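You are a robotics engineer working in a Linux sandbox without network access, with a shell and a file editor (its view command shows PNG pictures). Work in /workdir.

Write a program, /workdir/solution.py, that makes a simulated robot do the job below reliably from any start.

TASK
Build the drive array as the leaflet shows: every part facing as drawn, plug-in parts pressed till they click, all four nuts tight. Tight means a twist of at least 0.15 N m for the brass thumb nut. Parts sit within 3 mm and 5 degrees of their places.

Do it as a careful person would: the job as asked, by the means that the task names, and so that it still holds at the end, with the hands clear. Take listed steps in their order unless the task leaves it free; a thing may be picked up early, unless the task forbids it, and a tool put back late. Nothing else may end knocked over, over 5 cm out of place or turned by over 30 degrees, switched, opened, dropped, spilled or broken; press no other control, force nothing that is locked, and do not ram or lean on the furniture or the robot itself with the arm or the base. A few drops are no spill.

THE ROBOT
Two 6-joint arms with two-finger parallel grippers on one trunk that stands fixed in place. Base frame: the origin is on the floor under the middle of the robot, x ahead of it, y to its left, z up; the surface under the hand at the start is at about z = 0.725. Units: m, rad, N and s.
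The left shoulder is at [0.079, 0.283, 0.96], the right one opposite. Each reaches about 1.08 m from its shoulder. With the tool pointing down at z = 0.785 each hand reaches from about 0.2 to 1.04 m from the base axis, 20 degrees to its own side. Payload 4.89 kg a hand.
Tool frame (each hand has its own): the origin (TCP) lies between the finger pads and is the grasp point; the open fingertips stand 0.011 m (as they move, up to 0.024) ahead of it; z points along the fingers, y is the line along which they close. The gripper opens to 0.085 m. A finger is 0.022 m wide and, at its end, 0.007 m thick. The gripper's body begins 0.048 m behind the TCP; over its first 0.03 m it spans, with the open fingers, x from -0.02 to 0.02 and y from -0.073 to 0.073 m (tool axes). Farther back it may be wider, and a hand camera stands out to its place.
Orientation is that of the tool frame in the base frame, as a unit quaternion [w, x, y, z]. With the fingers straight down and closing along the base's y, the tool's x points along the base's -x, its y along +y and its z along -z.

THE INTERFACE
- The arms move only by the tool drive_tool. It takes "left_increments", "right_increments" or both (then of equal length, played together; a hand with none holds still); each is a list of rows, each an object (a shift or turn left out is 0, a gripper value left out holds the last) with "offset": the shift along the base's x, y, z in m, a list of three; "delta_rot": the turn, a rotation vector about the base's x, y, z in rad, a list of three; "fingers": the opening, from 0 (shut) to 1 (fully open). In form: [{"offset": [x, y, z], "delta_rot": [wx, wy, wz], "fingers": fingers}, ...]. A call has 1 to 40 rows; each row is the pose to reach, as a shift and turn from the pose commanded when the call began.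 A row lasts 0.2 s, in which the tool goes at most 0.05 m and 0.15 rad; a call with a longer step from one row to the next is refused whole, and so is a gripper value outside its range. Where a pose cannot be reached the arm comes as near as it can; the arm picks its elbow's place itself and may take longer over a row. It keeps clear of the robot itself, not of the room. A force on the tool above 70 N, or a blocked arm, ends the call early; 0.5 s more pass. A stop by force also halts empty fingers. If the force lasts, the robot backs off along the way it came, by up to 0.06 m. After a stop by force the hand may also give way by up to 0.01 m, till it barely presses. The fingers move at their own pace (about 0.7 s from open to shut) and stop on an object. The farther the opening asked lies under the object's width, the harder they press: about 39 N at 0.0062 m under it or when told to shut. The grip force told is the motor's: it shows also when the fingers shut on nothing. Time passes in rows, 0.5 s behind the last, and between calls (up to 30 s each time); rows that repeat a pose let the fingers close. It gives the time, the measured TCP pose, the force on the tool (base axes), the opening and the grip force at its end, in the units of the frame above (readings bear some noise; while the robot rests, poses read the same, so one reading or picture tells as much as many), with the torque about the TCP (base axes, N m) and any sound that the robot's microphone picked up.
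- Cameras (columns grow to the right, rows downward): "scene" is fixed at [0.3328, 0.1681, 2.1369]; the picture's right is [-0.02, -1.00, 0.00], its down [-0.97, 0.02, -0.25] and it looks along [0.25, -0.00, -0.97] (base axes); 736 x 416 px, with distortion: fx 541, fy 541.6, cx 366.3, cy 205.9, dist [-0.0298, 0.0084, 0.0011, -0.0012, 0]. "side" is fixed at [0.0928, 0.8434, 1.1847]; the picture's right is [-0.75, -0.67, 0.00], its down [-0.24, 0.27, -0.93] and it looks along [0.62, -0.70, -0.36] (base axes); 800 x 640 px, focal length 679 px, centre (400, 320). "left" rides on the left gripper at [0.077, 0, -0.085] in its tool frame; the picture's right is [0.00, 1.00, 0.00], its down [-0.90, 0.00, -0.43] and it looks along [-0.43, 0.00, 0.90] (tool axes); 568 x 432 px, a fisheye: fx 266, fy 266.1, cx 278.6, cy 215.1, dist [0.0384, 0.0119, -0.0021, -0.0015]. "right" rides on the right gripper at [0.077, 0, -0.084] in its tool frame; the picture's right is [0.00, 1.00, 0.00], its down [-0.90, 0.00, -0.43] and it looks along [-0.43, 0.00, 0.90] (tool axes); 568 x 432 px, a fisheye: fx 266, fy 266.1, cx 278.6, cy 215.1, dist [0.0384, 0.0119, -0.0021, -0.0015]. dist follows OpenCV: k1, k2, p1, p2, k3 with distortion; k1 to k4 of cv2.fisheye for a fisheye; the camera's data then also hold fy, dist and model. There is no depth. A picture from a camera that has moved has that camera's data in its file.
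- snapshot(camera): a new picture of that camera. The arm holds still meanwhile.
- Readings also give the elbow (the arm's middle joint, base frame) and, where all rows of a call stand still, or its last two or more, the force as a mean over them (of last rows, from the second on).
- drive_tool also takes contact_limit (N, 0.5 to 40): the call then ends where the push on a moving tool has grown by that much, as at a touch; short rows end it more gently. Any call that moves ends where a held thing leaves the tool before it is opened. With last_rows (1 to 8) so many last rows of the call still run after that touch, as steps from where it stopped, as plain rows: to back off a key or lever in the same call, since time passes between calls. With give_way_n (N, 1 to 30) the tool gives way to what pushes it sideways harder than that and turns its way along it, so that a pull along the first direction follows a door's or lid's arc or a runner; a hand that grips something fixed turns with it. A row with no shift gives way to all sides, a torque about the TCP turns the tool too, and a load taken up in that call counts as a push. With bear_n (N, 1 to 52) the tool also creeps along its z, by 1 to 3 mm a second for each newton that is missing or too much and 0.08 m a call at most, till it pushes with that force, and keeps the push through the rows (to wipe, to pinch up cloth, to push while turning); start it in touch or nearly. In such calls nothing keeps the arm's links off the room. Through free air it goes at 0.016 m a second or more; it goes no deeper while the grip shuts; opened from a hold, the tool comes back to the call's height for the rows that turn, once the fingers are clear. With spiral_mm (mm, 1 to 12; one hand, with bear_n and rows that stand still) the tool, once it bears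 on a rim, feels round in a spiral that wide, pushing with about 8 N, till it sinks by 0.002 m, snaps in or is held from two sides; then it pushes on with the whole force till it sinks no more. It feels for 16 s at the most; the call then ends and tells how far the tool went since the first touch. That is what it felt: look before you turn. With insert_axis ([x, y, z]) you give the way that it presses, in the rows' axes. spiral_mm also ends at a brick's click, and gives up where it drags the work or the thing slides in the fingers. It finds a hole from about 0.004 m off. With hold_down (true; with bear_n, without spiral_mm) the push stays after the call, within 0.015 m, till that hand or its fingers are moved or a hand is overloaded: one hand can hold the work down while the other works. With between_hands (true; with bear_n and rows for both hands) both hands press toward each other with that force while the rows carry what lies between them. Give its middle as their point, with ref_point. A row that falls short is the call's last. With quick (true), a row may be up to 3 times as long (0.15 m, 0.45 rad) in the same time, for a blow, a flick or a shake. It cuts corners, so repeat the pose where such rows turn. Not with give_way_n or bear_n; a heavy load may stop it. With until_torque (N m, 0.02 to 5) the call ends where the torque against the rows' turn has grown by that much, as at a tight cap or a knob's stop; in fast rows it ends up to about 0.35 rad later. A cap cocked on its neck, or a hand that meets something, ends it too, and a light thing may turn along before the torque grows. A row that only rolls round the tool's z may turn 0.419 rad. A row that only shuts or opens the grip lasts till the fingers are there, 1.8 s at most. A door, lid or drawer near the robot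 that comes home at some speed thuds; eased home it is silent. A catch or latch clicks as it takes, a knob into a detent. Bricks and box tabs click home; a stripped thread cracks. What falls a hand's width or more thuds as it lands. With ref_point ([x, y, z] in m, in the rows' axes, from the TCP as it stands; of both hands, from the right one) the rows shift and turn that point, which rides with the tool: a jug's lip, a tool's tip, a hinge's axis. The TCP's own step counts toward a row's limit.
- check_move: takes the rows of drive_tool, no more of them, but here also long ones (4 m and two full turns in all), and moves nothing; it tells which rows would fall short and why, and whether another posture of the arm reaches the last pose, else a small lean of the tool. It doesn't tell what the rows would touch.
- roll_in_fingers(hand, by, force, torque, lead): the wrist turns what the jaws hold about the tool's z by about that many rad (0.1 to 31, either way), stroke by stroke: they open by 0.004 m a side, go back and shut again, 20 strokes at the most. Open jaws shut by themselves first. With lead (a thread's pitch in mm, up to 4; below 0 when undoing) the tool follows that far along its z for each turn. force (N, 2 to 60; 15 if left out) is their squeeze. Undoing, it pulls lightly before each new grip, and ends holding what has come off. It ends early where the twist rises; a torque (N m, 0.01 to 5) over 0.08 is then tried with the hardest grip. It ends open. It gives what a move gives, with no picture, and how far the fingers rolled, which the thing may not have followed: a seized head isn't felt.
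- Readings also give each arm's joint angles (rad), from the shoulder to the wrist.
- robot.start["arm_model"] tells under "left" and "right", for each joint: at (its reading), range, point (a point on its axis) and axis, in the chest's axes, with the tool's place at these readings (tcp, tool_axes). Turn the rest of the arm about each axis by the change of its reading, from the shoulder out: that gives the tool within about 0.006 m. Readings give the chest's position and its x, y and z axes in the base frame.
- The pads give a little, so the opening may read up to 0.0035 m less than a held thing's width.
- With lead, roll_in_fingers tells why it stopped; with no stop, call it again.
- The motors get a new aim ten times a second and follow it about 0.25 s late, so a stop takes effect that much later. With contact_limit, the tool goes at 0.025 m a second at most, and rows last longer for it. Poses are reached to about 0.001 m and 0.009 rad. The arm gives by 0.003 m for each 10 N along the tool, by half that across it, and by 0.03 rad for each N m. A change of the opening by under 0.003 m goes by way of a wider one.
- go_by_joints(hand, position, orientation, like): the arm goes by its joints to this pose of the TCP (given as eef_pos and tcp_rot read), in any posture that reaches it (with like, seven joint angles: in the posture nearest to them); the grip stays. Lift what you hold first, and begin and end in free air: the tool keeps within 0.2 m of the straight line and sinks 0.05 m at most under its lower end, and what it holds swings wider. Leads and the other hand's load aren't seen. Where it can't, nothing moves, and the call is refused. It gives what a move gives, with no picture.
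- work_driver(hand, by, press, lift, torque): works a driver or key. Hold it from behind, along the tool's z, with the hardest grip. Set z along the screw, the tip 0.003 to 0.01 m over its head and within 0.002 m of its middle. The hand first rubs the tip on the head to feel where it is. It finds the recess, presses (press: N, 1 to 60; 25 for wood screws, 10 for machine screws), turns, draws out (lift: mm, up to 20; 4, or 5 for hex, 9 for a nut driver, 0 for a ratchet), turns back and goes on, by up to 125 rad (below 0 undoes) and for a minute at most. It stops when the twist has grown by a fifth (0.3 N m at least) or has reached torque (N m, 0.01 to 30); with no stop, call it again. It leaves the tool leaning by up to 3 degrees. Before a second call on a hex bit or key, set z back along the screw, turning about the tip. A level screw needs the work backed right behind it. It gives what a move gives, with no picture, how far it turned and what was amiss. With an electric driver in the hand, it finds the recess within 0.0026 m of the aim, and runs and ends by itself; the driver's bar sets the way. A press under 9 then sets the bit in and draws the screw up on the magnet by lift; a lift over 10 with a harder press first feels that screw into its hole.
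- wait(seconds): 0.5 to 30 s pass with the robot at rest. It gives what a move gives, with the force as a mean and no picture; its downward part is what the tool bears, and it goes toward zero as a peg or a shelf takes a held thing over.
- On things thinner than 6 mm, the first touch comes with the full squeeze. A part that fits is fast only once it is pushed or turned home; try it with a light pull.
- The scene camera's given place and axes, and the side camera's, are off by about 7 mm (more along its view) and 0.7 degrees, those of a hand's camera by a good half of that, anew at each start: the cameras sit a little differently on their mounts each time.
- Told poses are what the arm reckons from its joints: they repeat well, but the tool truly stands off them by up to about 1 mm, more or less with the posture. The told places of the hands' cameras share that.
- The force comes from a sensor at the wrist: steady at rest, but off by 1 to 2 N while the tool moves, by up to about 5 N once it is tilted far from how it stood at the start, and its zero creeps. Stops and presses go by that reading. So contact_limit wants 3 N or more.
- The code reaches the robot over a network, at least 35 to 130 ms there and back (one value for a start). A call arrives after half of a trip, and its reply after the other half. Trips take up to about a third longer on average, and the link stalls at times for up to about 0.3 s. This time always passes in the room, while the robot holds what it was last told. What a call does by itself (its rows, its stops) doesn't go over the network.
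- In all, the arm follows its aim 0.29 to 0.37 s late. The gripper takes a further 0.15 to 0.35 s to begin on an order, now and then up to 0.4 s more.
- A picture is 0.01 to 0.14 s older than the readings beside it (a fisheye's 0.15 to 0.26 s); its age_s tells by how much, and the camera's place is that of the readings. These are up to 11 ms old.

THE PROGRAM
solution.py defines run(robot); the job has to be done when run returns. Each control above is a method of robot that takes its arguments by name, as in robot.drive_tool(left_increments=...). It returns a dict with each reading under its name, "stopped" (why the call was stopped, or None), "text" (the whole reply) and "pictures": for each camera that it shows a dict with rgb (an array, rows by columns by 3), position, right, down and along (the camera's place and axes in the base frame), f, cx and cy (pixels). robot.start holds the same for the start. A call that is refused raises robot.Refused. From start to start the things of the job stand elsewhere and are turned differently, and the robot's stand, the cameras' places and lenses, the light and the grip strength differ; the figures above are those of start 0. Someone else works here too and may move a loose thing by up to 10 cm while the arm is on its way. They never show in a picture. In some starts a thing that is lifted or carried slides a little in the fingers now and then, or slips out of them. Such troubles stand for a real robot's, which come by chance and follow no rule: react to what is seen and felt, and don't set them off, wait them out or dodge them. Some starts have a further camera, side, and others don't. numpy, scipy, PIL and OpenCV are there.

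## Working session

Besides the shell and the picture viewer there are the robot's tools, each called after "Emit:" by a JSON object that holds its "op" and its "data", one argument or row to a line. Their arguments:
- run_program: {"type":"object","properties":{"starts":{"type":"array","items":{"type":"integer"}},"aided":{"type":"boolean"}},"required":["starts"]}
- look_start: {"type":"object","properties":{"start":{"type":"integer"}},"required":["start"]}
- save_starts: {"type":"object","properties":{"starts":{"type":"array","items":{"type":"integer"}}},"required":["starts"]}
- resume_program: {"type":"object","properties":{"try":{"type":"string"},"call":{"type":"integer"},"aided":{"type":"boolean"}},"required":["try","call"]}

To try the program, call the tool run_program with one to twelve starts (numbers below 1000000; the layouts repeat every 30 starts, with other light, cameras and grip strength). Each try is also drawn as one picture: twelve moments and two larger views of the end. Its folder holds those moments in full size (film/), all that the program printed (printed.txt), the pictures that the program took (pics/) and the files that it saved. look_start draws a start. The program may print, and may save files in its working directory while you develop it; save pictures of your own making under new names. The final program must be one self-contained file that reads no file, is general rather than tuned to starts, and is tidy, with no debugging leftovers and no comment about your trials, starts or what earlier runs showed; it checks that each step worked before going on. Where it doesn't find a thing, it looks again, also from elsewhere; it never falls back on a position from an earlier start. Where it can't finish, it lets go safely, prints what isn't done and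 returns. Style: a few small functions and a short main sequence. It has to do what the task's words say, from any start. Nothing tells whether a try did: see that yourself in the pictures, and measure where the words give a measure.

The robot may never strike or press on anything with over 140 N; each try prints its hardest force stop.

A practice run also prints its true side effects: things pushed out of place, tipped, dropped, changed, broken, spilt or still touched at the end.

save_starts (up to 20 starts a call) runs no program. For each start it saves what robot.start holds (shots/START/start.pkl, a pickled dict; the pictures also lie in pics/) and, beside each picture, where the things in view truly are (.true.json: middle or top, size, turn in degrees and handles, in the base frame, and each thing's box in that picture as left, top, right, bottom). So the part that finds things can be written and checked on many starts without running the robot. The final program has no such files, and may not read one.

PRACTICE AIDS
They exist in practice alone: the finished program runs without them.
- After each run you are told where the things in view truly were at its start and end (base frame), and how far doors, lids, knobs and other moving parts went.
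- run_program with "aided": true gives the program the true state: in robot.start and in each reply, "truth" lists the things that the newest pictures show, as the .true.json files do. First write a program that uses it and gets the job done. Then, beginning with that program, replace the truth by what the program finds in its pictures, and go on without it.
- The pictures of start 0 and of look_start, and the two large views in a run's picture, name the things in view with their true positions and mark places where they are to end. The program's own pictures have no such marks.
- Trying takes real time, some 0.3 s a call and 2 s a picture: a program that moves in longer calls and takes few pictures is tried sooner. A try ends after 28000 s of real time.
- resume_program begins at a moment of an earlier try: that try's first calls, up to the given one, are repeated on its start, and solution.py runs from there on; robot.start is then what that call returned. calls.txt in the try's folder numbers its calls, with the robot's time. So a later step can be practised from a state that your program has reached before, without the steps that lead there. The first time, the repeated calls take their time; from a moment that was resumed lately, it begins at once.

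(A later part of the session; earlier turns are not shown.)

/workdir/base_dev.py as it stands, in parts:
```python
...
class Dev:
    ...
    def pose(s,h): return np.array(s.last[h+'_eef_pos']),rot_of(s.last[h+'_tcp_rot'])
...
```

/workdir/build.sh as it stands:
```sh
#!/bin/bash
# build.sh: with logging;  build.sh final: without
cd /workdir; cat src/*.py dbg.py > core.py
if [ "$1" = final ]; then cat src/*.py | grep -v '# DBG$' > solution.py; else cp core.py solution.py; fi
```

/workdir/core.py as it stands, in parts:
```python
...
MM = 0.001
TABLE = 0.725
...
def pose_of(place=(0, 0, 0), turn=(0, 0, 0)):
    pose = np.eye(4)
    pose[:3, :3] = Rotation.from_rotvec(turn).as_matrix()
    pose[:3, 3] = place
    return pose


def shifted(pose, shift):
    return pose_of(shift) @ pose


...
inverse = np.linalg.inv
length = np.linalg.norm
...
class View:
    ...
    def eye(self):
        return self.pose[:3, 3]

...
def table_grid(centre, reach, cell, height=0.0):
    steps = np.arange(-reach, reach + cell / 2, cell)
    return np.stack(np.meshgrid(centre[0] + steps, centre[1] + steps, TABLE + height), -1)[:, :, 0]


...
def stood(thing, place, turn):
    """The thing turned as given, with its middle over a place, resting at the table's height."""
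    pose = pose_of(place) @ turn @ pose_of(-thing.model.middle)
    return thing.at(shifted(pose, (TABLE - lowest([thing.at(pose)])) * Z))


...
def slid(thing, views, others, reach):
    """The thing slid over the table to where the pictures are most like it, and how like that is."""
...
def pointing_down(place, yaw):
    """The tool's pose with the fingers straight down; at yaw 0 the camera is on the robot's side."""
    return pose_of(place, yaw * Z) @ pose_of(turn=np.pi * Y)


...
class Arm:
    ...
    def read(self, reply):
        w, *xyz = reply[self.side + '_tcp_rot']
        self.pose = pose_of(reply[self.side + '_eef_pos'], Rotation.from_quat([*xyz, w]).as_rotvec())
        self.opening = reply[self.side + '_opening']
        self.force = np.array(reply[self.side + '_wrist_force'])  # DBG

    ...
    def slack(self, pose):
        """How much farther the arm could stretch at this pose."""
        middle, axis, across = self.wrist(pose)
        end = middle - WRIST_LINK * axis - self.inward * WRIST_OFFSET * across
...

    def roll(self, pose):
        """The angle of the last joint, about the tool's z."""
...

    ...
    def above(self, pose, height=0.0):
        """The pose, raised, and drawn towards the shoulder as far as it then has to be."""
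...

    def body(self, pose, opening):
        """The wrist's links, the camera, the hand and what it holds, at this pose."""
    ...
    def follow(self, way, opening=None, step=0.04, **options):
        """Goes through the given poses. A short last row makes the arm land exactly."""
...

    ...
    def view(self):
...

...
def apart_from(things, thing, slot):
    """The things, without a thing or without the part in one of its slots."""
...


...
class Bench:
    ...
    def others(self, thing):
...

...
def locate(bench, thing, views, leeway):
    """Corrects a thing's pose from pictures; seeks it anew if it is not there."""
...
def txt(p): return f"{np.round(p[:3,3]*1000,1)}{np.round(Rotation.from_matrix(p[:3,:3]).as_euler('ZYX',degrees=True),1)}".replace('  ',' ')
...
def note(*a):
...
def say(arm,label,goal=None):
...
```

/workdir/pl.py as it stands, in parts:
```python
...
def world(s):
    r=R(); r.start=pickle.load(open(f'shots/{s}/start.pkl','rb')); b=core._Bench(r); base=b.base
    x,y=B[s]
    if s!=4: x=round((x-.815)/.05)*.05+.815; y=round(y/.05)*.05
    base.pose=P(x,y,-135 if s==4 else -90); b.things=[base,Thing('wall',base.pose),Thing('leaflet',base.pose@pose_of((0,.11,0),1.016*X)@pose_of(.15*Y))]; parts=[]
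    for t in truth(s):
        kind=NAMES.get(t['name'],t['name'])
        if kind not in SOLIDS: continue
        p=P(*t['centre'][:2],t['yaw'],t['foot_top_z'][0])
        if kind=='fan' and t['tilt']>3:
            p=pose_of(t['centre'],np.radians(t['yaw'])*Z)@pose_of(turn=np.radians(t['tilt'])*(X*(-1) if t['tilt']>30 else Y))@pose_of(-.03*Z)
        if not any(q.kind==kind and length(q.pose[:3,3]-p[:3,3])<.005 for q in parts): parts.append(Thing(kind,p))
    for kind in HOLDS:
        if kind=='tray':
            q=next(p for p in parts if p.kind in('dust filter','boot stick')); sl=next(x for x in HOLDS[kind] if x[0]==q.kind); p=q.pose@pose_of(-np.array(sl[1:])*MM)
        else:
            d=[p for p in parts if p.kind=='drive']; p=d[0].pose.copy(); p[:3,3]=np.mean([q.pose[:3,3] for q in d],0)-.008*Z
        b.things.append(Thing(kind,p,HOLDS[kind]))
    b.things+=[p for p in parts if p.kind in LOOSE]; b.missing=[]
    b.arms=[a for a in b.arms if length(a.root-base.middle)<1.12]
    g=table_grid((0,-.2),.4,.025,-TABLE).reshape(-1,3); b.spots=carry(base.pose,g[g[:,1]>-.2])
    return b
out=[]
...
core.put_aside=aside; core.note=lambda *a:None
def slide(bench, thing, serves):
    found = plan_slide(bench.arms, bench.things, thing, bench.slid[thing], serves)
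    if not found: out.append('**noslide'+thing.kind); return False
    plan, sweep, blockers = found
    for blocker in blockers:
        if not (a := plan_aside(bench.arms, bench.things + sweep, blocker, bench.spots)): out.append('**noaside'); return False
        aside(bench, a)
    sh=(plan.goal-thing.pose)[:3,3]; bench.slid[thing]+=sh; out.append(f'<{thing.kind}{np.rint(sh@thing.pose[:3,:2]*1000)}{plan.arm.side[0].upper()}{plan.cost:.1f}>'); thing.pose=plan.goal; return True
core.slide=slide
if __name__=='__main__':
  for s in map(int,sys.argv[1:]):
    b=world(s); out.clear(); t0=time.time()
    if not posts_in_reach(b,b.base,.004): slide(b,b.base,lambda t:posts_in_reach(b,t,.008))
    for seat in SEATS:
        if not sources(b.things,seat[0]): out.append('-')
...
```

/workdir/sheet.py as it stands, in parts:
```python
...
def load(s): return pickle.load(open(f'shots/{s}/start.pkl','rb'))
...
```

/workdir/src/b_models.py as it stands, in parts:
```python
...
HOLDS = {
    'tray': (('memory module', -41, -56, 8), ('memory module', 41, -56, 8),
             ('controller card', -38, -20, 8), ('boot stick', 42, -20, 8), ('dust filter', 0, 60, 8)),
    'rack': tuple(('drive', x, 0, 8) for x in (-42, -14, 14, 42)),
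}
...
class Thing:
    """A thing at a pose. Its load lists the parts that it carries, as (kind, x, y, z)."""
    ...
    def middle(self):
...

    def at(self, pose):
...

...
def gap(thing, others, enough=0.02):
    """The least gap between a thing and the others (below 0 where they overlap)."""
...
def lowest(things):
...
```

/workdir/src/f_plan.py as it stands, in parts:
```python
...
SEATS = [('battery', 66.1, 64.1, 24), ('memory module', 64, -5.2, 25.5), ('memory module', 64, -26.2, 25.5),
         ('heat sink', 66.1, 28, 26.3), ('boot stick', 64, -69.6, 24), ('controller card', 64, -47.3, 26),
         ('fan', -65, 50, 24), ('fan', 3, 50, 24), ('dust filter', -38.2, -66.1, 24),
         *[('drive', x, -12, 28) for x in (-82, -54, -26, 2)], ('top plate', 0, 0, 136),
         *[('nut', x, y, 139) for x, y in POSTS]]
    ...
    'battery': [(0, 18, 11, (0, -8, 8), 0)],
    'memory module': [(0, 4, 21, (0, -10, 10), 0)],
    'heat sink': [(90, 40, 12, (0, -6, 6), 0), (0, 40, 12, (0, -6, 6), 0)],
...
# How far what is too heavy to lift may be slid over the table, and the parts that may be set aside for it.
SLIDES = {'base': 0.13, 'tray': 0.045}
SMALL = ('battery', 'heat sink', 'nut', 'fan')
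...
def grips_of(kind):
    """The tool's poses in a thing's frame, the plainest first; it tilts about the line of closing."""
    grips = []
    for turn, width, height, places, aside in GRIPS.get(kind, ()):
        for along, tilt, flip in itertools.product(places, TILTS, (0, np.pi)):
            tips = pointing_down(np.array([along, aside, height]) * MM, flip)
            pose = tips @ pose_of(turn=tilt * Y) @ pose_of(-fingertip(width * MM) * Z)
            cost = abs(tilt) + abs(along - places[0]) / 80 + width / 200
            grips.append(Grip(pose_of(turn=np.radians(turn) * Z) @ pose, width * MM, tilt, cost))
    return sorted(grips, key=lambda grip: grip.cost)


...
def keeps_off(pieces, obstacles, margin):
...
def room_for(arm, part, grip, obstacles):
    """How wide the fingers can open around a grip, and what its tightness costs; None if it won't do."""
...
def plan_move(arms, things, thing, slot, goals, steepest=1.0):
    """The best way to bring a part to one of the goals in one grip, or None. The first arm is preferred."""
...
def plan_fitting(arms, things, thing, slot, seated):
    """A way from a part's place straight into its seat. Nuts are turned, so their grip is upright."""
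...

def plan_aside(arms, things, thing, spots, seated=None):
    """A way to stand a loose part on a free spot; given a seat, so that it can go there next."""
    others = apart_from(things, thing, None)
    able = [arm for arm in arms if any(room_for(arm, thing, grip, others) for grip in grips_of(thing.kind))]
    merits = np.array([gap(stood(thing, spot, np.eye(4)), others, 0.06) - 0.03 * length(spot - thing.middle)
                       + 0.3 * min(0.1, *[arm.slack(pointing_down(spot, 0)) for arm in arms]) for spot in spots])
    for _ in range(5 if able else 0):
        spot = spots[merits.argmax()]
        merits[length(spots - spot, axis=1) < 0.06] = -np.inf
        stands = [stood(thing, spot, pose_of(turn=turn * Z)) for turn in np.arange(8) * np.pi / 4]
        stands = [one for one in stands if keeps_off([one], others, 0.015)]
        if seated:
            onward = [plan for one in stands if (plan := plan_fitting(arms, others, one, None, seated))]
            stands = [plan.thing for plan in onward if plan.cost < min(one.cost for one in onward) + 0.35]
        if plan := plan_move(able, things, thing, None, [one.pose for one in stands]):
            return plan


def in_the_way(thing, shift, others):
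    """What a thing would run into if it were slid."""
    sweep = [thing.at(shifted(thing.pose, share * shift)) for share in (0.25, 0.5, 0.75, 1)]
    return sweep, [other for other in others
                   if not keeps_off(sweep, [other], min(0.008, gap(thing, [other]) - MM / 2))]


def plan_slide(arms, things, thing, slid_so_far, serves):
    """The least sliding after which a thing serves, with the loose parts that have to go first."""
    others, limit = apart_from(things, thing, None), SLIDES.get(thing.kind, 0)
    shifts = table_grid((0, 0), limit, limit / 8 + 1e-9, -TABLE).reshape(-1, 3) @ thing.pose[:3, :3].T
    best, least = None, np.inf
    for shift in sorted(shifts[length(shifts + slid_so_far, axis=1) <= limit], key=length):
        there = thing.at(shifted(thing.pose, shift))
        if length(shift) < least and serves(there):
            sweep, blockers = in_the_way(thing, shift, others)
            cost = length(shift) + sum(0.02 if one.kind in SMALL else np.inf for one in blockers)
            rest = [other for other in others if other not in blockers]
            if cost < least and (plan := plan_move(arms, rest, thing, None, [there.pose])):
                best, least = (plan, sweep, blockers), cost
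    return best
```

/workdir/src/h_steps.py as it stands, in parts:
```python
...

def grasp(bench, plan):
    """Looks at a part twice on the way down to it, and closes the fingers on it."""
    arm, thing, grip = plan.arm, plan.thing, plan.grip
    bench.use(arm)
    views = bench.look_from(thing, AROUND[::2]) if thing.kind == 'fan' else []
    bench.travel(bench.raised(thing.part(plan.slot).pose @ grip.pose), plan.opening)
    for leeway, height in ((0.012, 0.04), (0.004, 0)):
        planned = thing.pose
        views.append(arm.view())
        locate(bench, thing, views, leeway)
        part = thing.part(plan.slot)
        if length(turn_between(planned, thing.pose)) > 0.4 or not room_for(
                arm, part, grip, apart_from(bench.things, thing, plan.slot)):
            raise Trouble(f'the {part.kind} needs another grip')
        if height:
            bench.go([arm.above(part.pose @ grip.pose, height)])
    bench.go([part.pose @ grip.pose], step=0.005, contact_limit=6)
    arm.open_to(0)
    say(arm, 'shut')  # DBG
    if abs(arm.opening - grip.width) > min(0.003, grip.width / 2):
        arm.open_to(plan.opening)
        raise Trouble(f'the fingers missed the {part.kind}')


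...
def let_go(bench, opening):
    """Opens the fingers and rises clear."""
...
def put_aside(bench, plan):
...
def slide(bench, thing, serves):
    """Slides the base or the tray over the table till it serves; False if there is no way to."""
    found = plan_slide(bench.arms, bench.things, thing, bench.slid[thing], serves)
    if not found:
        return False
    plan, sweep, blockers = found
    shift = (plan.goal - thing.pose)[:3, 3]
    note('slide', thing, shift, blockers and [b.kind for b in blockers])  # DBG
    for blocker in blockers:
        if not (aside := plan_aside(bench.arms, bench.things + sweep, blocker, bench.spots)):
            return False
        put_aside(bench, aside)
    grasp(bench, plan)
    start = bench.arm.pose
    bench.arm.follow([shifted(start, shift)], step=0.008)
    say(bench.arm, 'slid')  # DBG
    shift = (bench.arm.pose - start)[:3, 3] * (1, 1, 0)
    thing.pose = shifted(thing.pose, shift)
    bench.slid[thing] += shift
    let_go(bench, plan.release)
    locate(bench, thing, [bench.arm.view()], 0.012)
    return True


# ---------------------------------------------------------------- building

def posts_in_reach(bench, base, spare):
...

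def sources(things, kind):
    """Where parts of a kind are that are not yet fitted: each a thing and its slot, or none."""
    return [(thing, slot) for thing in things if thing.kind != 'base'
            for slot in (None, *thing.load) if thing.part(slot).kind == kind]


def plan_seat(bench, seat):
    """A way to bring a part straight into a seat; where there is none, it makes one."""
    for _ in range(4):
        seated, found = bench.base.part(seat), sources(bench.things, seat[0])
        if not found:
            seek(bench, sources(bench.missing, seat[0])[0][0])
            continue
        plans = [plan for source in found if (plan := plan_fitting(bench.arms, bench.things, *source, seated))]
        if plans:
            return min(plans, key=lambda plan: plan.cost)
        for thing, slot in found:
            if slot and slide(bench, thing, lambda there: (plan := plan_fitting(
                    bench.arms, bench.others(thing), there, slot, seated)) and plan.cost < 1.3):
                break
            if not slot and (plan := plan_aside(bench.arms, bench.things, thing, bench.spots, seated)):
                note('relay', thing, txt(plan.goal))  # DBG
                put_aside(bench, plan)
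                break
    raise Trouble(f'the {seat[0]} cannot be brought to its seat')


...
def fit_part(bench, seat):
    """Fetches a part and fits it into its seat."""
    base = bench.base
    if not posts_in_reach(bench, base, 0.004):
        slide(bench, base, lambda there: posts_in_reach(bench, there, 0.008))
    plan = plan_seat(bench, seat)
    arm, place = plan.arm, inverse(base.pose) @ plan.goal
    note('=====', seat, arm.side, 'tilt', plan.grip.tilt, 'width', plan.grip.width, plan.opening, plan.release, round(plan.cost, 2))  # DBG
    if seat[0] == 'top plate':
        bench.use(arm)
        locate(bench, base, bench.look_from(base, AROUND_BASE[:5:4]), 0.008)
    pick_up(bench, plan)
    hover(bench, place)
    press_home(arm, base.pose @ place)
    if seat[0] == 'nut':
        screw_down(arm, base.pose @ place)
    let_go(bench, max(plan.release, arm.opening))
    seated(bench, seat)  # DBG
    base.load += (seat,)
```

View /workdir/v/a.png

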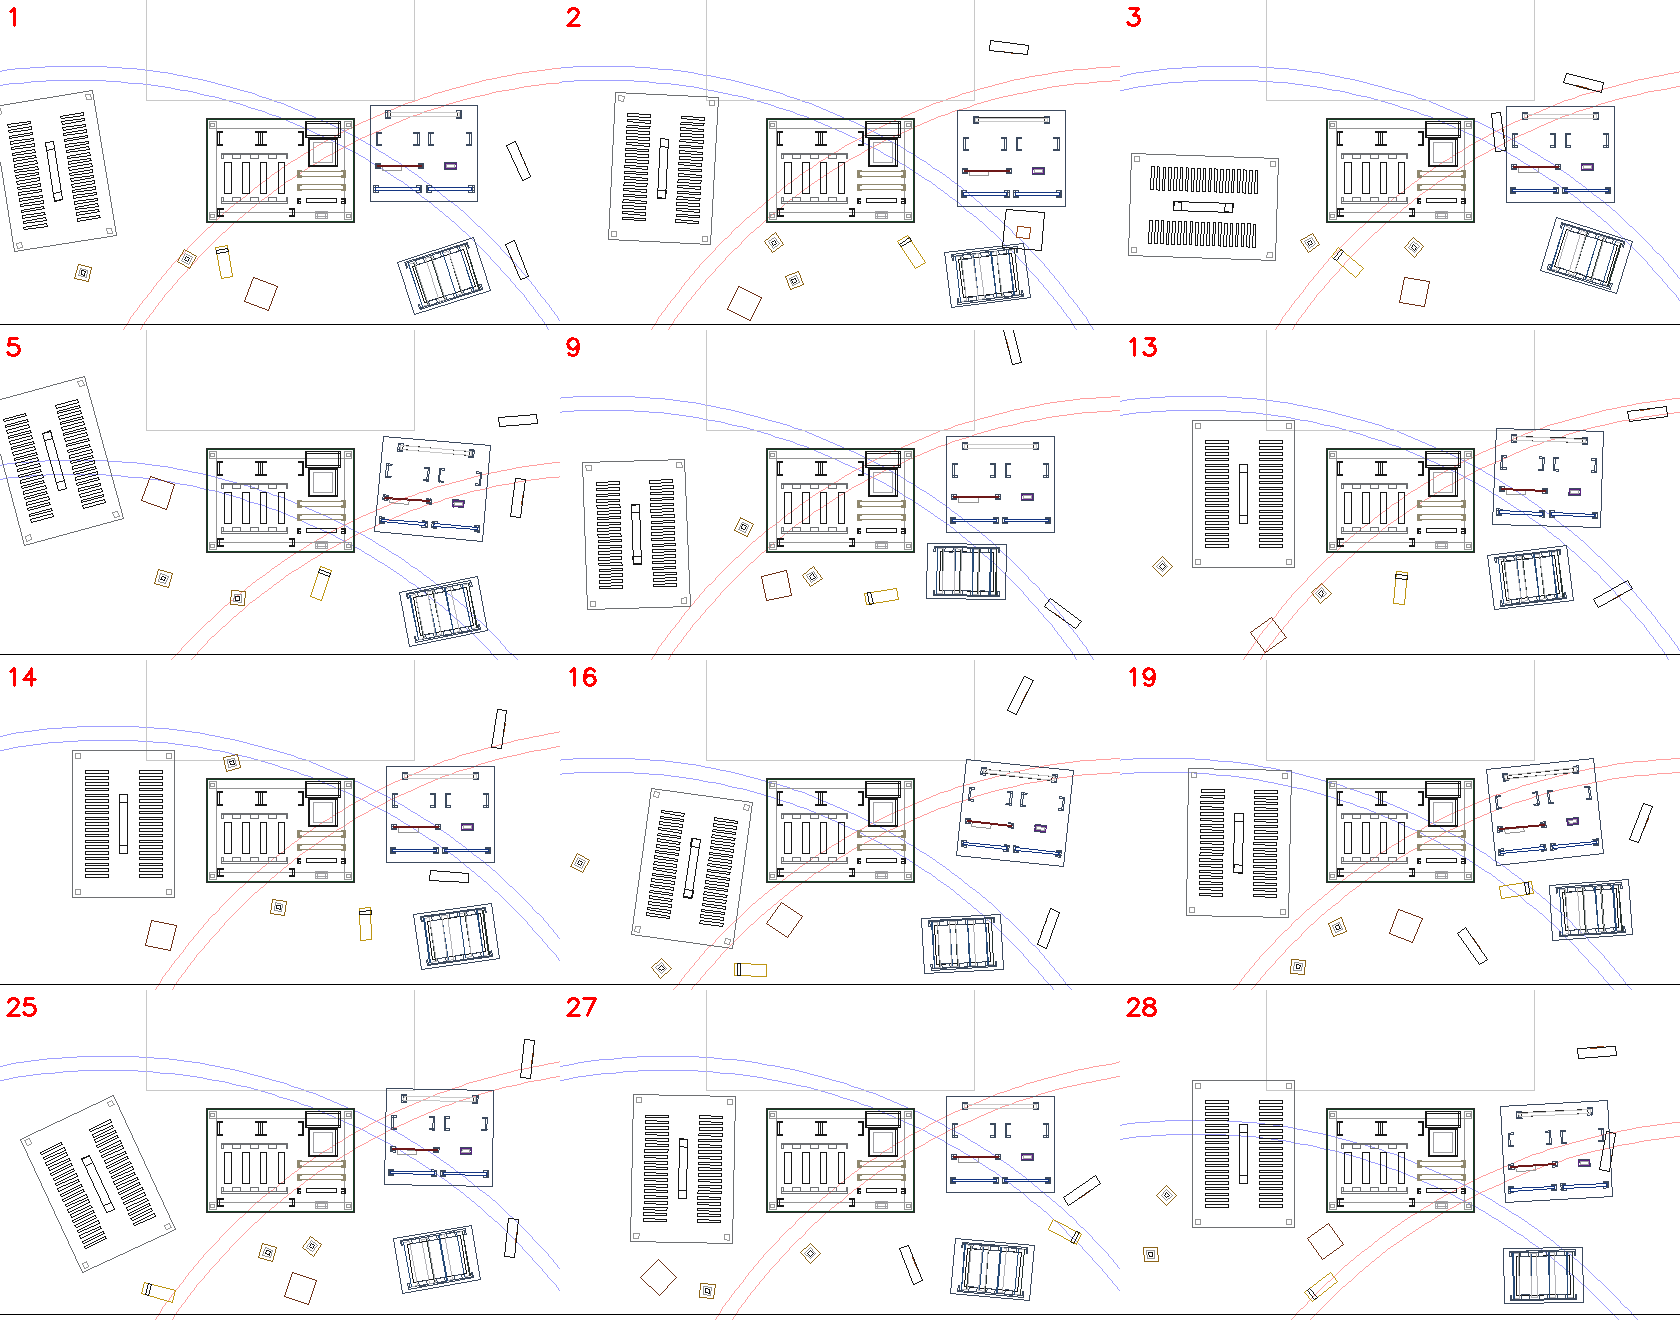

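```bash
cd /workdir && export OMP_NUM_THREADS=1 OPENBLAS_NUM_THREADS=1 && python - <<'EOF'
p='src/f_plan.py'; s=open(p).read()
s=s.replace("'memory module': [(0, 4, 21, (0, -10, 10), 0)],","'memory module': [(0, 4, 21, (0, -10, 10), 0), (90, 68, 20, (0,), 0)],")
s=s.replace("""            tips = pointing_down(np.array([along, aside, height]) * MM, flip)
""","""            tips = pointing_down(np.array([along, aside, max(height, 3 + 11 * abs(np.sin(tilt)))]) * MM, flip)
""").replace("/ 80 + width / 200","/ 80 + (width / 74) ** 2")
s=s.replace("SLIDES = {'base': 0.13,","SLIDES = {'base': 0.16,")
s=s.replace('''def plan_aside(''','''def able_arms(arms, thing, others):
    return [arm for arm in arms if any(room_for(arm, thing, grip, others) for grip in grips_of(thing.kind))]


def plan_aside(''').replace("""    able = [arm for arm in arms if any(room_for(arm, thing, grip, others) for grip in grips_of(thing.kind))]
""","""    able = able_arms(arms, thing, others)
""")
s=s.replace("""    shifts = table_grid((0, 0), limit, limit / 8 + 1e-9, -TABLE)""","""    shifts = table_grid((0, 0), limit, 0.01, -TABLE)""")
s=s.replace("def plan_slide(arms, things, thing, slid_so_far, serves):","def plan_slide(arms, things, thing, slid_so_far, serves, spots):")
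s=s.replace("""        if length(shift) < least and serves(there):
            sweep, blockers = in_the_way(thing, shift, others)
            cost = length(shift) + sum(0.02 if one.kind in SMALL else np.inf for one in blockers)
            rest = [other for other in others if other not in blockers]
            if cost < least and (plan := plan_move(arms, rest, thing, None, [there.pose])):
""","""        if length(shift) < least and length(spots - there.pose[:3, 3], axis=1).min() < 0.02:
            sweep, blockers = in_the_way(thing, shift, others)
            cost = length(shift) + sum(0.02 if one.kind in SMALL else np.inf for one in blockers)
            rest = [other for other in others if other not in blockers]
            if cost < least and serves(there) and (plan := plan_move(arms, rest, thing, None, [there.pose])):
""").replace("0.045}","0.04}")
open(p,'w').write(s)
p='src/h_steps.py'; s=open(p).read()
s=s.replace("bench.slid[thing], serves)","bench.slid[thing], serves, bench.spots)")
s=s.replace("""        if not (aside := plan_aside(bench.arms, bench.things + sweep, blocker, bench.spots)):
""","""        beside = [keeps_off([stood(blocker, spot, np.eye(4))], sweep, 0.06) for spot in bench.spots]
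        if not (aside := plan_aside(bench.arms, bench.things, blocker, bench.spots[beside])):
""")
a=s.index("    grasp(bench, plan)\n    start"); b=s.index("# ---------------------------------------------------------------- building")
s=s[:a]+'''    drag(bench, plan)
    return True


'''+s[b:]
s=s.replace("""    shift = (plan.goal - thing.pose)[:3, 3]
    note('slide', thing, shift,""","""    note('slide', thing, (plan.goal - thing.pose)[:3, 3],""")
s=s.replace('''def slide(bench''','''def drag(bench, plan):
    arm, thing = plan.arm, plan.thing
    grasp(bench, plan)
    start = arm.pose
    arm.follow([shifted(start, (plan.goal - thing.pose)[:3, 3] * (1, 1, 0))], step=0.008)
    say(arm, 'slid')  # DBG
    shift = (arm.pose - start)[:3, 3] * (1, 1, 0)
    thing.pose = shifted(thing.pose, shift)
    bench.slid[thing] += shift
    let_go(bench, plan.release)
    locate(bench, thing, [arm.view()], 0.012)


def slide(bench''')
s=s.replace('''def sources(''','''def make_room(bench):
    """Brings the posts into reach, and frees the parts that the hand cannot get at beside the kit."""
    base, small = bench.base, [thing for thing in bench.things if thing.kind in SMALL]
    stuck = [thing for thing in small if not able_arms(bench.arms, thing, bench.others(thing))]
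    if not (posts_in_reach(bench, base, 0.005) and keeps_off([base], stuck, 0.045)):
        slide(bench, base, lambda there: posts_in_reach(bench, there, 0.009) and keeps_off([there], stuck, 0.05))
    kit = Thing('base', base.pose, tuple(SEATS))
    for nut in (thing for thing in small if thing.kind == 'nut'):
        if not able_arms(bench.arms, nut, [kit, *bench.others(nut)]):
            if plan := plan_aside(bench.arms, bench.things, nut, bench.spots):
                put_aside(bench, plan)


def sources(''')
s=s.replace("""    if not posts_in_reach(bench, base, 0.004):
        slide(bench, base, lambda there: posts_in_reach(bench, there, 0.008))
""","""    if len(base.load) < 9:
        make_room(bench)
""")
open(p,'w').write(s)
p='pl.py'; s=open(p).read()
a=s.index("def slide("); b=s.index("if __name__")
s=s[:a]+'''def drag(bench,plan):
    thing=plan.thing; bench.arms.sort(key=lambda a:a is not plan.arm)
    sh=(plan.goal-thing.pose)[:3,3]; bench.slid[thing]+=sh; out.append(f'<{thing.kind}{np.rint(sh@thing.pose[:3,:2]*1000)}{plan.arm.side[0].upper()}{plan.cost:.1f}>'); thing.pose=plan.goal
core.drag=drag
'''+s[b:]
s=s.replace("    if not posts_in_reach(b,b.base,.004): slide(b,b.base,lambda t:posts_in_reach(b,t,.008))\n","    make_room(b)\n")
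open(p,'w').write(s)
EOF
./build.sh; (timeout 500 python pl.py $(seq 0 2 29) > /tmp/a.txt 2>&1 &) ; timeout 500 python pl.py $(seq 1 2 29) > /tmp/b.txt 2>&1; sleep 15; cat /tmp/a.txt /tmp/b.txt | sort -n | sed 's/dr[LR]0.[0-9] //g'
```

```text
0 3s <base[  0. -20.]L0.0> baL0.2 meL0.0 meL1.0 heL0.4 boL0.2 coL0.4 faL0.2 [fanR1.1] faL0.5 duR0.6 toL0.1 nuL0.1 nuL0.1 - -
1 4s <base[-40. -20.]L0.0> baL0.2 meL0.0 meL0.5 heL0.4 boR0.3 coR0.4 faL0.7 faR0.9 duR0.3 toL0.1 nuL0.1 [nutL0.4] nuL0.1 - -
2 7s <base[ 20. -10.]L0.0> baR0.7 meR0.0 meR0.3 heR0.4 boR0.0 coR0.4 [fanR1.1] faL0.5 [fanR1.2] faR0.3 duR0.3 toL0.3 nuL0.1 [nutL0.5] nuL0.1 - -
3 5s [nutL0.1] <base[  0. -20.]L0.0> baL0.2 meL0.0 meL0.5 heL0.4 boL0.2 coL0.4 faR1.5 faL1.1 duR0.6 toL0.1 nuL0.1 [nutL0.5] nuL0.1 - -
4 2s baR0.3 meR0.0 meR0.5 heR0.4 boR0.0 coR0.4 faR0.2 faR0.2 duR0.3 toR0.1 nuR0.1 nuR0.1 - -
5 10s [batR0.3] [nutL0.3] <base[ -40. -120.]L0.0> [batR0.3] baL0.5 meR0.3 meR0.3 heL0.6 boR0.3 <tray[  0. -20.]R0.3> coR0.4 faR1.3 [fanR1.3] faL0.5 duR1.2 toL0.1 nuL0.1 [nutL0.5] nuL0.1 - -
6 3s [batL0.1] <base[ 10. -80.]L0.0> baR0.5 meR0.0 meR0.6 heL0.6 boR0.3 coR0.4 faR0.6 faR0.4 duR0.7 toL0.1 nuL0.1 nuL0.1 - -
7 3s <base[-20. -10.]L0.0> baL0.3 meL0.0 meL0.7 heL0.4 boL0.2 coL0.4 faL1.3 [fanR1.1] faL0.5 duR0.8 toL0.1 nuL0.1 nuL0.1 - -
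8 2s baL0.2 meL0.0 meL0.3 heL0.4 boL0.0 coL0.4 faL0.4 faL0.5 duR1.0 toL0.1 nuL0.1 nuL0.2 - -
9 6s <base[  0. -10.]L0.0> baL0.3 meR0.3 meR1.0 heR0.6 boR0.0 coR0.4 faR0.6 faR0.9 duR0.3 toL0.3 [nutL0.5] nuL0.1 [nutL0.5] nuL0.1 - -
10 5s <base[-40. -20.]L0.0> baL0.2 meL0.0 meL0.5 heL0.6 boR0.3 coR0.4 [fanR0.4] faL0.5 [fanR0.8] faL0.5 duR0.6 toL0.1 nuL0.1 nuL0.1 - -
11 3s baL0.2 meL0.0 meL0.3 heL0.4 boL0.2 coL0.4 faL0.2 [fanR0.4] faL0.5 duR1.0 toL0.1 nuL0.1 nuL0.1 - -
12 4s <base[  0. -20.]L0.0> [batL0.1] baL0.2 meL0.0 meL0.7 heL0.4 boR0.3 coR0.4 faL0.7 faR0.9 duR0.3 toL0.1 nuL0.1 nuL0.1 - -
13 5s <base[-40. -20.]L0.0> [batL0.1] baL0.2 meL0.0 meR0.6 heR0.4 boR0.0 coR0.4 faL0.5 faR0.9 duR0.3 toL0.1 nuL0.1 [nutL0.3] nuL0.1 - -
14 8s [nutL0.1] <base[-10. -40.]L0.0> baL0.3 meL0.0 meL0.3 heL0.4 boL0.2 coL0.4 faL0.4 [fanR0.2] faL0.5 duR0.6 toL0.1 nuL0.1 **nut** **nut** **nut**
15 2s baL0.2 meL0.0 meL0.5 heL0.4 boL0.0 coL0.4 faL0.2 faL0.2 duL0.5 toL0.1 nuL0.1 nuL0.1 - -
16 4s <base[ 50. -40.]L0.0> baR0.5 meR0.0 meR0.3 heR0.6 boR0.0 coR0.4 faR0.6 **fan** duR0.3 toL0.3 nuL0.1 nuL0.1 - -
17 3s <base[  0. -20.]L0.0> baL0.2 meL0.0 meL1.0 heL0.4 boL0.2 coL0.4 faL0.2 [fanR0.9] faL0.5 duR0.6 toL0.1 nuL0.1 nuL0.1 - -
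18 2s <base[  0. -20.]L0.0> baL0.2 meL0.0 meL0.3 heL0.4 boL0.2 coL0.4 faL0.2 faL0.5 duR0.6 toL0.1 nuL0.1 nuL0.1 - -
19 3s [heaL0.3] [nutL0.1] <base[  0. -60.]L0.0> baL0.3 meR0.3 meR0.3 heR0.4 boR0.0 coR0.4 faL0.5 faR0.7 duR1.1 toL0.3 nuL0.1 nuL0.1 - -
20 5s [batL0.6] baL0.2 meL0.0 meL0.3 heL0.4 boL0.0 coL0.4 faL0.6 [fanR1.6] faL0.5 duL1.0 toL0.1 nuL0.1 nuL0.1 - -
21 3s <base[-20. -10.]L0.0> baL0.2 meL0.0 meL0.6 heL0.4 boL0.0 coL0.4 faL0.3 [fanR0.0] faL0.5 duR0.8 toL0.1 nuL0.1 nuL0.1 - -
22 4s <base[  0. -10.]L0.0> baR0.6 meR0.0 meR0.5 heR0.4 boR0.0 coR0.4 faR0.6 [fanR0.0] faR0.4 duR0.3 toL0.3 nuL0.1 nuL0.1 - -
23 3s baL0.2 meL0.0 meL0.3 heL0.4 boL0.0 coL0.4 faL0.2 [fanR0.2] faL0.5 duR1.0 toL0.1 nuL0.1 nuL0.2 - -
24 2s baL0.2 meL0.0 meL0.3 heL0.4 boL0.2 coL0.4 faL0.2 faL1.1 duL0.8 toL0.1 nuL0.1 nuL0.1 - -
25 6s <base[  0. -20.]L0.0> baL0.2 meL0.0 meL0.5 heL0.4 boR0.3 coR0.4 faL0.5 [fanR0.2] faL0.5 duR0.6 toL0.1 [nutL0.5] nuL0.1 [nutL0.3] nuL0.1 - -
26 4s <base[  0. -20.]L0.0> **batter** meL0.2 meR1.3 heR0.4 boR0.0 coR0.4 faL0.5 faL0.2 duR0.6 toL0.1 nuL0.1 nuL0.1 - -
27 3s <base[  0. -20.]L0.0> baL0.6 meL0.0 meL0.3 heL0.4 boL0.2 coL0.4 faL0.2 faL0.4 duR0.6 toL0.1 nuL0.1 [nutL0.3] nuL0.1 - -
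28 6s [heaL0.5] <base[  30. -120.]L0.0> baL0.6 meR0.3 meR0.3 heR0.4 boR0.2 coR0.4 faR1.1 [fanR1.3] faR0.4 <tray[ 20. -30.]R0.4> duR1.1 **drive** toL0.3 nuL0.1 nuL0.1 - -
29 2s <base[  0. -10.]L0.0> baR0.5 meR0.0 meR0.3 heR0.4 boR0.0 coR0.4 faL0.5 faR0.7 duR0.3 toL0.3 nuL0.1 nuL0.1 - -
```

```bash
cd /workdir && export OMP_NUM_THREADS=1 OPENBLAS_NUM_THREADS=1 && cat > why.py <<'EOF'
from pl import *
import glob
def why(b,thing,slot=None,top=14):
    part=thing.part(slot); obs=apart_from(b.things,thing,slot); rows=[]
    for arm in b.arms:
        for g in grips_of(part.kind):
            pose=part.pose@g.pose; sl=min(arm.slack(pose),arm.slack(shifted(pose,.025*Z)))
            if sl<-.01: continue
            c=min((gap(p,[o]),p.kind,o.kind,up) for up in (0,.02,.045,.08) for p in arm.body(arm.above(pose,up),g.width+.007)[:4] for o in obs)
            rows.append((round(min(c[0],sl-.005),4),arm.side,g.tilt,g.width,round(g.cost,2),round(sl,3),round(arm.roll(pose),2),c[1:],round(lowest(arm.body(pose,g.width))-TABLE,4)))
    for r in sorted(rows,reverse=True)[:top]: print(r)
if __name__=='__main__':
    for f in sorted(glob.glob('/tmp/cal*.pkl2')):
        m,bp,l=pickle.load(open(f,'rb')); l=pickle.load(open(f[:-1]+'3','rb')); print(f,(inverse(bp)@l@pose_of(-.15*Y))[:3,3].round(3))
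    b=world(16); why(b,max((t for t in b.things if t.kind=='fan'),key=lambda t:t.middle[0]),top=6)
    b=world(26); why(b,next(t for t in b.things if t.kind=='battery'),top=6)
EOF
python why.py; python map.py 26 20 12 6 24 0
```

```text
/tmp/cal62.pkl2 [0.    0.126 0.   ]
/tmp/cal63.pkl2 [0.01  0.137 0.   ]
/tmp/cal64.pkl2 [ 0.002  0.12  -0.   ]
/tmp/cal65.pkl2 [ 0.01   0.117 -0.   ]
/tmp/cal66.pkl2 [-0.     0.126 -0.   ]
/tmp/cal69.pkl2 [-0.019  0.112  0.   ]
/tmp/cal72.pkl2 [0.    0.126 0.   ]
/tmp/cal74.pkl2 [0.012 0.139 0.   ]
/tmp/cal80.pkl2 [-0.05   0.123 -0.   ]
/tmp/cal82.pkl2 [-0.002  0.117  0.   ]
/tmp/cal84.pkl2 [ 0.     0.126 -0.   ]
/tmp/cal88.pkl2 [-0.     0.126  0.   ]
(np.float64(-0.0083), 'right', 0.6, 0.015, 0.64, np.float64(-0.003), np.float64(-2.64), ('hand', 'leaflet', 0), np.float64(0.0378))
(np.float64(-0.0083), 'right', -0.6, 0.015, 0.64, np.float64(-0.003), np.float64(0.5), ('hand', 'leaflet', 0), np.float64(0.0378))
(np.float64(-0.0116), 'right', 0.6, 0.015, 0.77, np.float64(0.004), np.float64(-2.63), ('hand', 'leaflet', 0), np.float64(0.0378))
(np.float64(-0.0116), 'right', -0.6, 0.015, 0.77, np.float64(0.004), np.float64(0.51), ('hand', 'leaflet', 0), np.float64(0.0378))
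(np.float64(-0.0119), 'right', 0.8, 0.015, 0.97, np.float64(0.021), np.float64(-2.68), ('hand', 'leaflet', 0), np.float64(0.0361))
(np.float64(-0.0119), 'right', -0.8, 0.015, 0.97, np.float64(0.021), np.float64(0.46), ('hand', 'leaflet', 0), np.float64(0.0361))
(np.float64(0.0177), 'right', 0, 0.018000000000000002, 0.16, np.float64(0.058), np.float64(2.28), ('hand', 'base', 0), np.float64(0.011))
(np.float64(0.0177), 'right', 0, 0.018000000000000002, 0.16, np.float64(0.058), np.float64(-0.86), ('hand', 'base', 0), np.float64(0.011))
(np.float64(0.0177), 'left', 0, 0.018000000000000002, 0.16, np.float64(0.252), np.float64(1.51), ('hand', 'base', 0), np.float64(0.011))
(np.float64(0.0177), 'left', 0, 0.018000000000000002, 0.16, np.float64(0.252), np.float64(-1.64), ('hand', 'base', 0), np.float64(0.011))
(np.float64(0.0163), 'right', 0.2, 0.018000000000000002, 0.36, np.float64(0.086), np.float64(2.25), ('hand', 'heat sink', 0), np.float64(0.0088))
(np.float64(0.0163), 'right', 0.2, 0.018000000000000002, 0.26, np.float64(0.092), np.float64(2.25), ('hand', 'heat sink', 0), np.float64(0.0088))
```

View /workdir/v/a.png

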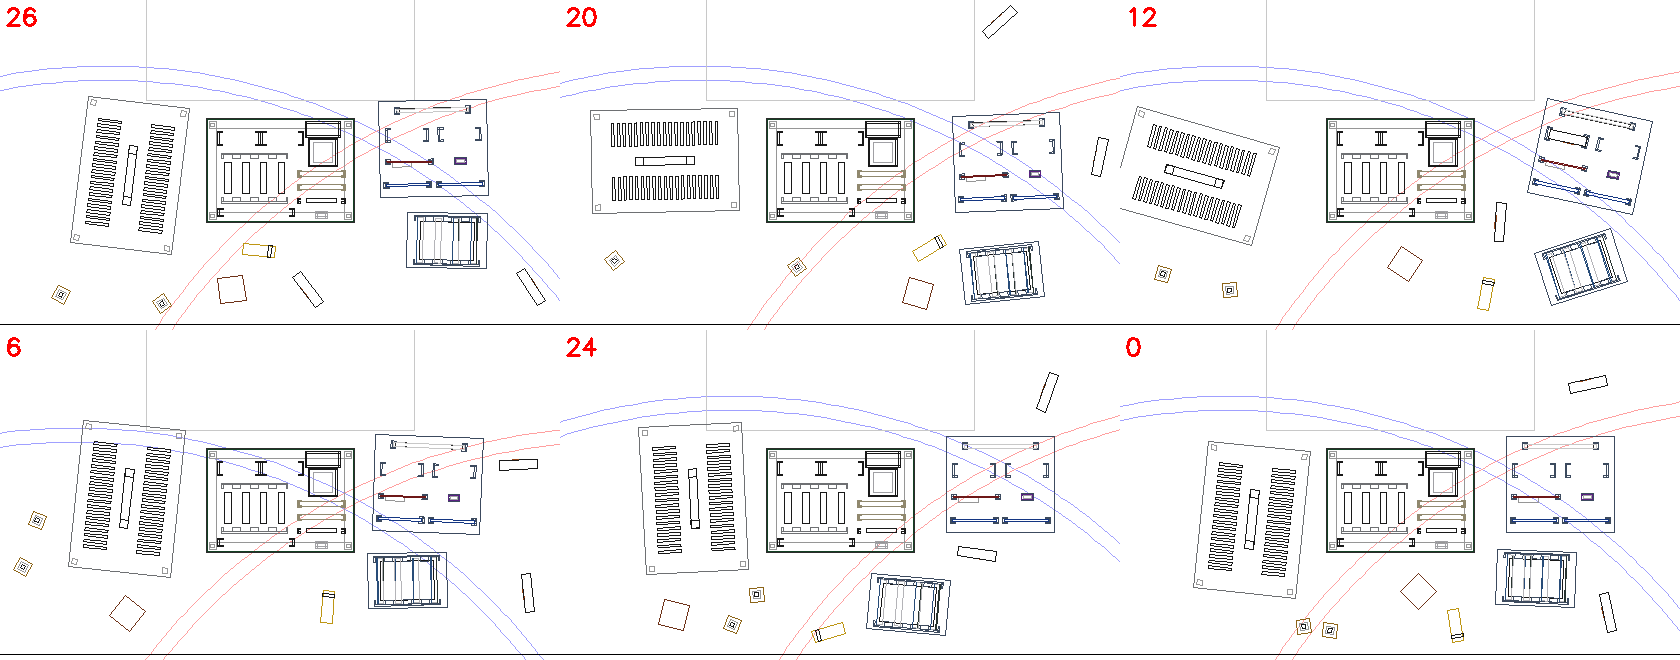

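```bash
cd /workdir && export OMP_NUM_THREADS=1 OPENBLAS_NUM_THREADS=1 && python - <<'EOF'
p='src/f_plan.py'; s=open(p).read()
a=s.index("def in_the_way")
s=s[:a]+'''def sweep_of(thing, goal):
    return [thing.at(shifted(thing.pose, share * (goal - thing.pose)[:3, 3])) for share in (0.25, 0.5, 0.75, 1)]


def in_the_way(thing, goal, other):
    """Whether a thing, slid to a goal, would come too near to another."""
    margin = min(0.04 if other.kind == 'rack' else 0.008, gap(thing, [other], 0.05) - MM / 2)
    return not keeps_off(sweep_of(thing, goal), [other], margin)


def plan_slide(arms, things, thing, slid_so_far, serves, spots):
    """The least sliding after which a thing serves, or None. Small parts may be in its way."""
    others, limit = apart_from(things, thing, None), SLIDES.get(thing.kind, 0)
    shifts = table_grid((0, 0), limit, 0.01, -TABLE).reshape(-1, 3) @ thing.pose[:3, :3].T
    best, least = None, np.inf
    for shift in sorted(shifts[length(shifts + slid_so_far, axis=1) <= limit], key=length):
        goal = shifted(thing.pose, shift)
        if length(shift) < least and length(spots - goal[:3, 3], axis=1).min() < 0.02:
            blockers = [other for other in others if in_the_way(thing, goal, other)]
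            cost = length(shift) + sum(0.02 if one.kind in SMALL else np.inf for one in blockers)
            rest = [other for other in others if other not in blockers]
            if cost < least and serves(thing.at(goal)) and (plan := plan_move(arms, rest, thing, None, [goal])):
                best, least = plan, cost
    return best
'''
open(p,'w').write(s)
p='src/h_steps.py'; s=open(p).read()
a=s.index("def slide(bench"); b=s.index("# ---------------------------------------------------------------- building")
s=s[:a]+'''def clear_way(bench, thing, goal):
    """Sets aside the small parts in a thing's way, and those that it would hem in at its goal."""
    sweep = sweep_of(thing, goal)
    for part in [one for one in bench.things if one.kind in SMALL]:
        there = Thing(thing.kind, goal, tuple(SEATS) if (thing.kind, part.kind) == ('base', 'nut') else thing.load)
        if in_the_way(thing, goal, part) or not able_arms(bench.arms, part, [there, *bench.others(part)]):
            beside = [keeps_off([stood(part, spot, np.eye(4))], sweep, 0.06) for spot in bench.spots]
            if plan := plan_aside(bench.arms, bench.things, part, bench.spots[beside]):
                note('clear', part, txt(plan.goal))  # DBG
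                put_aside(bench, plan)


def slide(bench, thing, serves):
    """Slides the base or the tray over the table till it serves; False if there is no way to."""
    plan = plan_slide(bench.arms, bench.things, thing, bench.slid[thing], serves, bench.spots)
    if plan:
        note('slide', thing, (plan.goal - thing.pose)[:3, 3])  # DBG
        clear_way(bench, thing, plan.goal)
        drag(bench, plan)
    return bool(plan)


'''+s[b:]
a=s.index("def make_room"); b=s.index("def sources(")
s=s[:a]+'''def make_room(bench):
    """Brings the posts into reach, and frees the parts that the hand cannot get at beside the kit."""
    base = bench.base
    stuck = [thing for thing in bench.things
             if thing.kind in SMALL and not able_arms(bench.arms, thing, bench.others(thing))]
    if not (posts_in_reach(bench, base, 0.005) and keeps_off([base], stuck, 0.045)):
        slide(bench, base, lambda there: posts_in_reach(bench, there, 0.009) and keeps_off([there], stuck, 0.05))
    clear_way(bench, base, base.pose)


'''+s[b:]
s=s.replace("""    if len(base.load) < 9:
        make_room(bench)
""","""    if not base.load or not posts_in_reach(bench, base, 0.005):
        make_room(bench)
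""")
open(p,'w').write(s)
p='pl.py'; s=open(p).read().replace("(0,.11,0)","(0,.126,0)"); open(p,'w').write(s)
EOF
./build.sh; (timeout 500 python pl.py $(seq 0 2 29) > /tmp/a.txt 2>&1 &) ; timeout 500 python pl.py $(seq 1 2 29) > /tmp/b.txt 2>&1; sleep 15; cat /tmp/a.txt /tmp/b.txt | sort -n | sed 's/dr[LR]0.[0-9] //g' | sed 's/\b[a-z][a-z][LR]0.[0-6] //g'
```

```text
0 3s <base[-10. -20.]L0.0> meL1.0 [fanR1.1] - -
1 4s <base[-40. -20.]L0.0> faL0.7 faR0.9 [nutL0.4] - -
2 7s <base[ 20. -10.]L0.0> baR0.7 [fanR1.1] [fanR1.2] [nutL0.5] - -
3 5s [nutL0.1] <base[  0. -20.]L0.0> faR1.5 faL1.1 [nutL0.5] - -
4 2s - -
5 25s [batR0.3] [nutL0.3] <base[ -40. -120.]L0.0> [batR0.3] <tray[ 20. -10.]R0.3> faR1.3 [fanR1.3] **dust f** [nutL0.5] - -
6 5s [batL0.1] <base[-20. -80.]L0.0> [batL0.1] faR0.8 duR0.7 - -
7 4s <base[-20. -10.]L0.0> meL0.7 faL1.3 [fanR1.1] duR0.8 - -
8 3s duR1.0 - -
9 6s <base[  0. -10.]L0.0> meR1.0 faR0.9 [nutL0.5] [nutL0.5] - -
10 5s <base[-40. -20.]L0.0> [fanR0.4] [fanR0.8] - -
11 3s [fanR0.4] duR1.0 - -
12 5s <base[  0. -20.]L0.0> [batL0.1] meL0.7 faL0.7 faR0.9 - -
13 5s <base[-40. -20.]L0.0> [batL0.1] faR0.9 [nutL0.3] - -
14 5s [nutL0.1] <base[-10. -40.]L0.0> [nutL0.1] [fanR0.2] - -
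15 2s - -
16 40s **batter** faL1.3 **fan** **nut** **nut** nuL0.1
17 3s <base[  0. -20.]L0.0> meL1.0 [fanR0.9] - -
18 2s <base[  0. -20.]L0.0> - -
19 4s [heaL0.3] [nutL0.1] <base[  0. -60.]L0.0> faR0.7 duR1.1 - -
20 5s [batL0.6] [fanR1.6] duL1.0 - -
21 4s <base[-40.   0.]L0.0> heL1.1 [fanR0.0] duR0.8 - -
22 4s <base[  0. -10.]L0.0> [fanR0.0] - -
23 3s [fanR0.2] duR1.0 - -
24 2s faL1.1 duL0.8 - -
25 6s <base[  0. -20.]L0.0> [fanR0.2] [nutL0.5] [nutL0.3] - -
26 3s [batL0.1] <base[  0. -20.]L0.0> meR1.3 - -
27 3s <base[  0. -20.]L0.0> [nutL0.3] - -
29 2s <base[-20. -20.]L0.0> faR0.7 - -
```

```bash
cd /workdir && export OMP_NUM_THREADS=1 OPENBLAS_NUM_THREADS=1 && pkill -f pl.py; python - <<'EOF'
p='src/f_plan.py'; s=open(p).read()
s=s.replace("margin = min(0.04 if other.kind == 'rack' else 0.008, gap(thing, [other], 0.05) - MM / 2)\n    return not keeps_off(sweep_of(thing, goal), [other], margin)","return not keeps_off(sweep_of(thing, goal), [other], min(0.008, gap(thing, [other]) - MM / 2))")
s=s.replace("'tray': 0.04}","'tray': 0.045}")
s=s.replace('''def able_arms(arms, thing, others):
    return [arm for arm in arms if any(room_for(arm, thing, grip, others) for grip in grips_of(thing.kind))]
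''','''def able_arms(arms, things, thing, slot=None):
    """The arms that can grip a part at all."""
    part, others = thing.part(slot), apart_from(things, thing, slot)
    return [arm for arm in arms if any(room_for(arm, part, grip, others) for grip in grips_of(part.kind))]
''').replace("able = able_arms(arms, thing, others)","able = able_arms(arms, things, thing)")
s=s.replace('''    best, least = None, np.inf
    for shift''','''    stocked = [(other, slot) for other in others if other.kind in HOLDS for slot in other.load
               if able_arms(arms, things, other, slot)]
    best, least = None, np.inf
    for shift''')
s=s.replace('''            rest = [other for other in others if other not in blockers]
            if cost < least and serves(thing.at(goal)) and (plan := plan_move(arms, rest, thing, None, [goal])):
                best, least = plan, cost
''','''            rest, there = [other for other in others if other not in blockers], thing.at(goal)
            if cost < least and serves(there) and all(able_arms(arms, [there, *rest], *one) for one in stocked):
                if plan := plan_move(arms, rest, thing, None, [goal]):
                    best, least = plan, cost
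''')
open(p,'w').write(s)
p='src/h_steps.py'; s=open(p).read()
s=s.replace("able_arms(bench.arms, part, [there, *bench.others(part)])","able_arms(bench.arms, [there, *bench.things], part)")
s=s.replace("""    stuck = [thing for thing in bench.things
             if thing.kind in SMALL and not able_arms(bench.arms, thing, bench.others(thing))]
""","""    stuck = [one for one in bench.things if one.kind in SMALL and not able_arms(bench.arms, bench.things, one)]
""")
s=s.replace("""            if slot and slide(bench, thing, lambda there: (plan := plan_fitting(
                    bench.arms, bench.others(thing), there, slot, seated)) and plan.cost < 1.3):
                break
""","""            if slot and slide(bench, thing, functools.partial(hands_out, bench, bench.others(thing), slot, seated)):
                break
""").replace('''def plan_seat(''','''def hands_out(bench, others, slot, seated, tray):
    """Whether, with the tray there, one part can go to its seat and the others can be gripped."""
    return (all(able_arms(bench.arms, others, tray, one) for one in tray.load[::-1])
            and plan_fitting(bench.arms, others, tray, slot, seated))


def plan_seat(''')
open(p,'w').write(s)
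EOF
./build.sh; (timeout 200 python pl.py 5 9 0 26 6 19 > /tmp/a.txt 2>&1 &) ; timeout 200 python pl.py 16 28 21 > /tmp/b.txt 2>&1; sleep 1; cat /tmp/a.txt /tmp/b.txt | sort -n
```

```text
5 12s [batR0.3] [nutL0.3] <base[ -40. -120.]L0.0> [batR0.3] baL0.5 meR0.3 meR0.3 heL0.6 boR0.3 <tray[ 15. -15.]R0.3> coR0.4 faR1.3 [fanR1.3] faL0.5 duR1.4 drL0.6 drL0.6 drL0.6 drL0.5 toL0.1 nuL0.1 [nutL0.5] nuL0.1 - -
16 5s <base[ 50. -40.]L0.0> baR0.5 meR0.0 meR0.3 heR0.6 boR0.0 coR0.4 faR0.6 **fan** duR0.3 drR0.5 drR0.6 drR0.6 drR0.3 toL0.3 nuL0.1 nuL0.1 - -
21 4s <base[-20. -10.]L0.0> baL0.2 meL0.0 meL0.6 heL0.4 boL0.0 coL0.4 faL0.3 [fanR0.0] faL0.5 duR0.8 drL0.6 drL0.6 drL0.6 drL0.3 toL0.1 nuL0.1 nuL0.1 - -
28 8s [heaL0.5] <base[  30. -120.]L0.0> baL0.6 meR0.3 meR0.3 heR0.4 boR0.2 coR0.4 faR1.1 [fanR1.3] faR0.4 <tray[ -5. -35.]R0.4> duR1.0 drR0.5 drR0.8 drR0.3 **drive** toL0.3 nuL0.1 nuL0.1 - -
```

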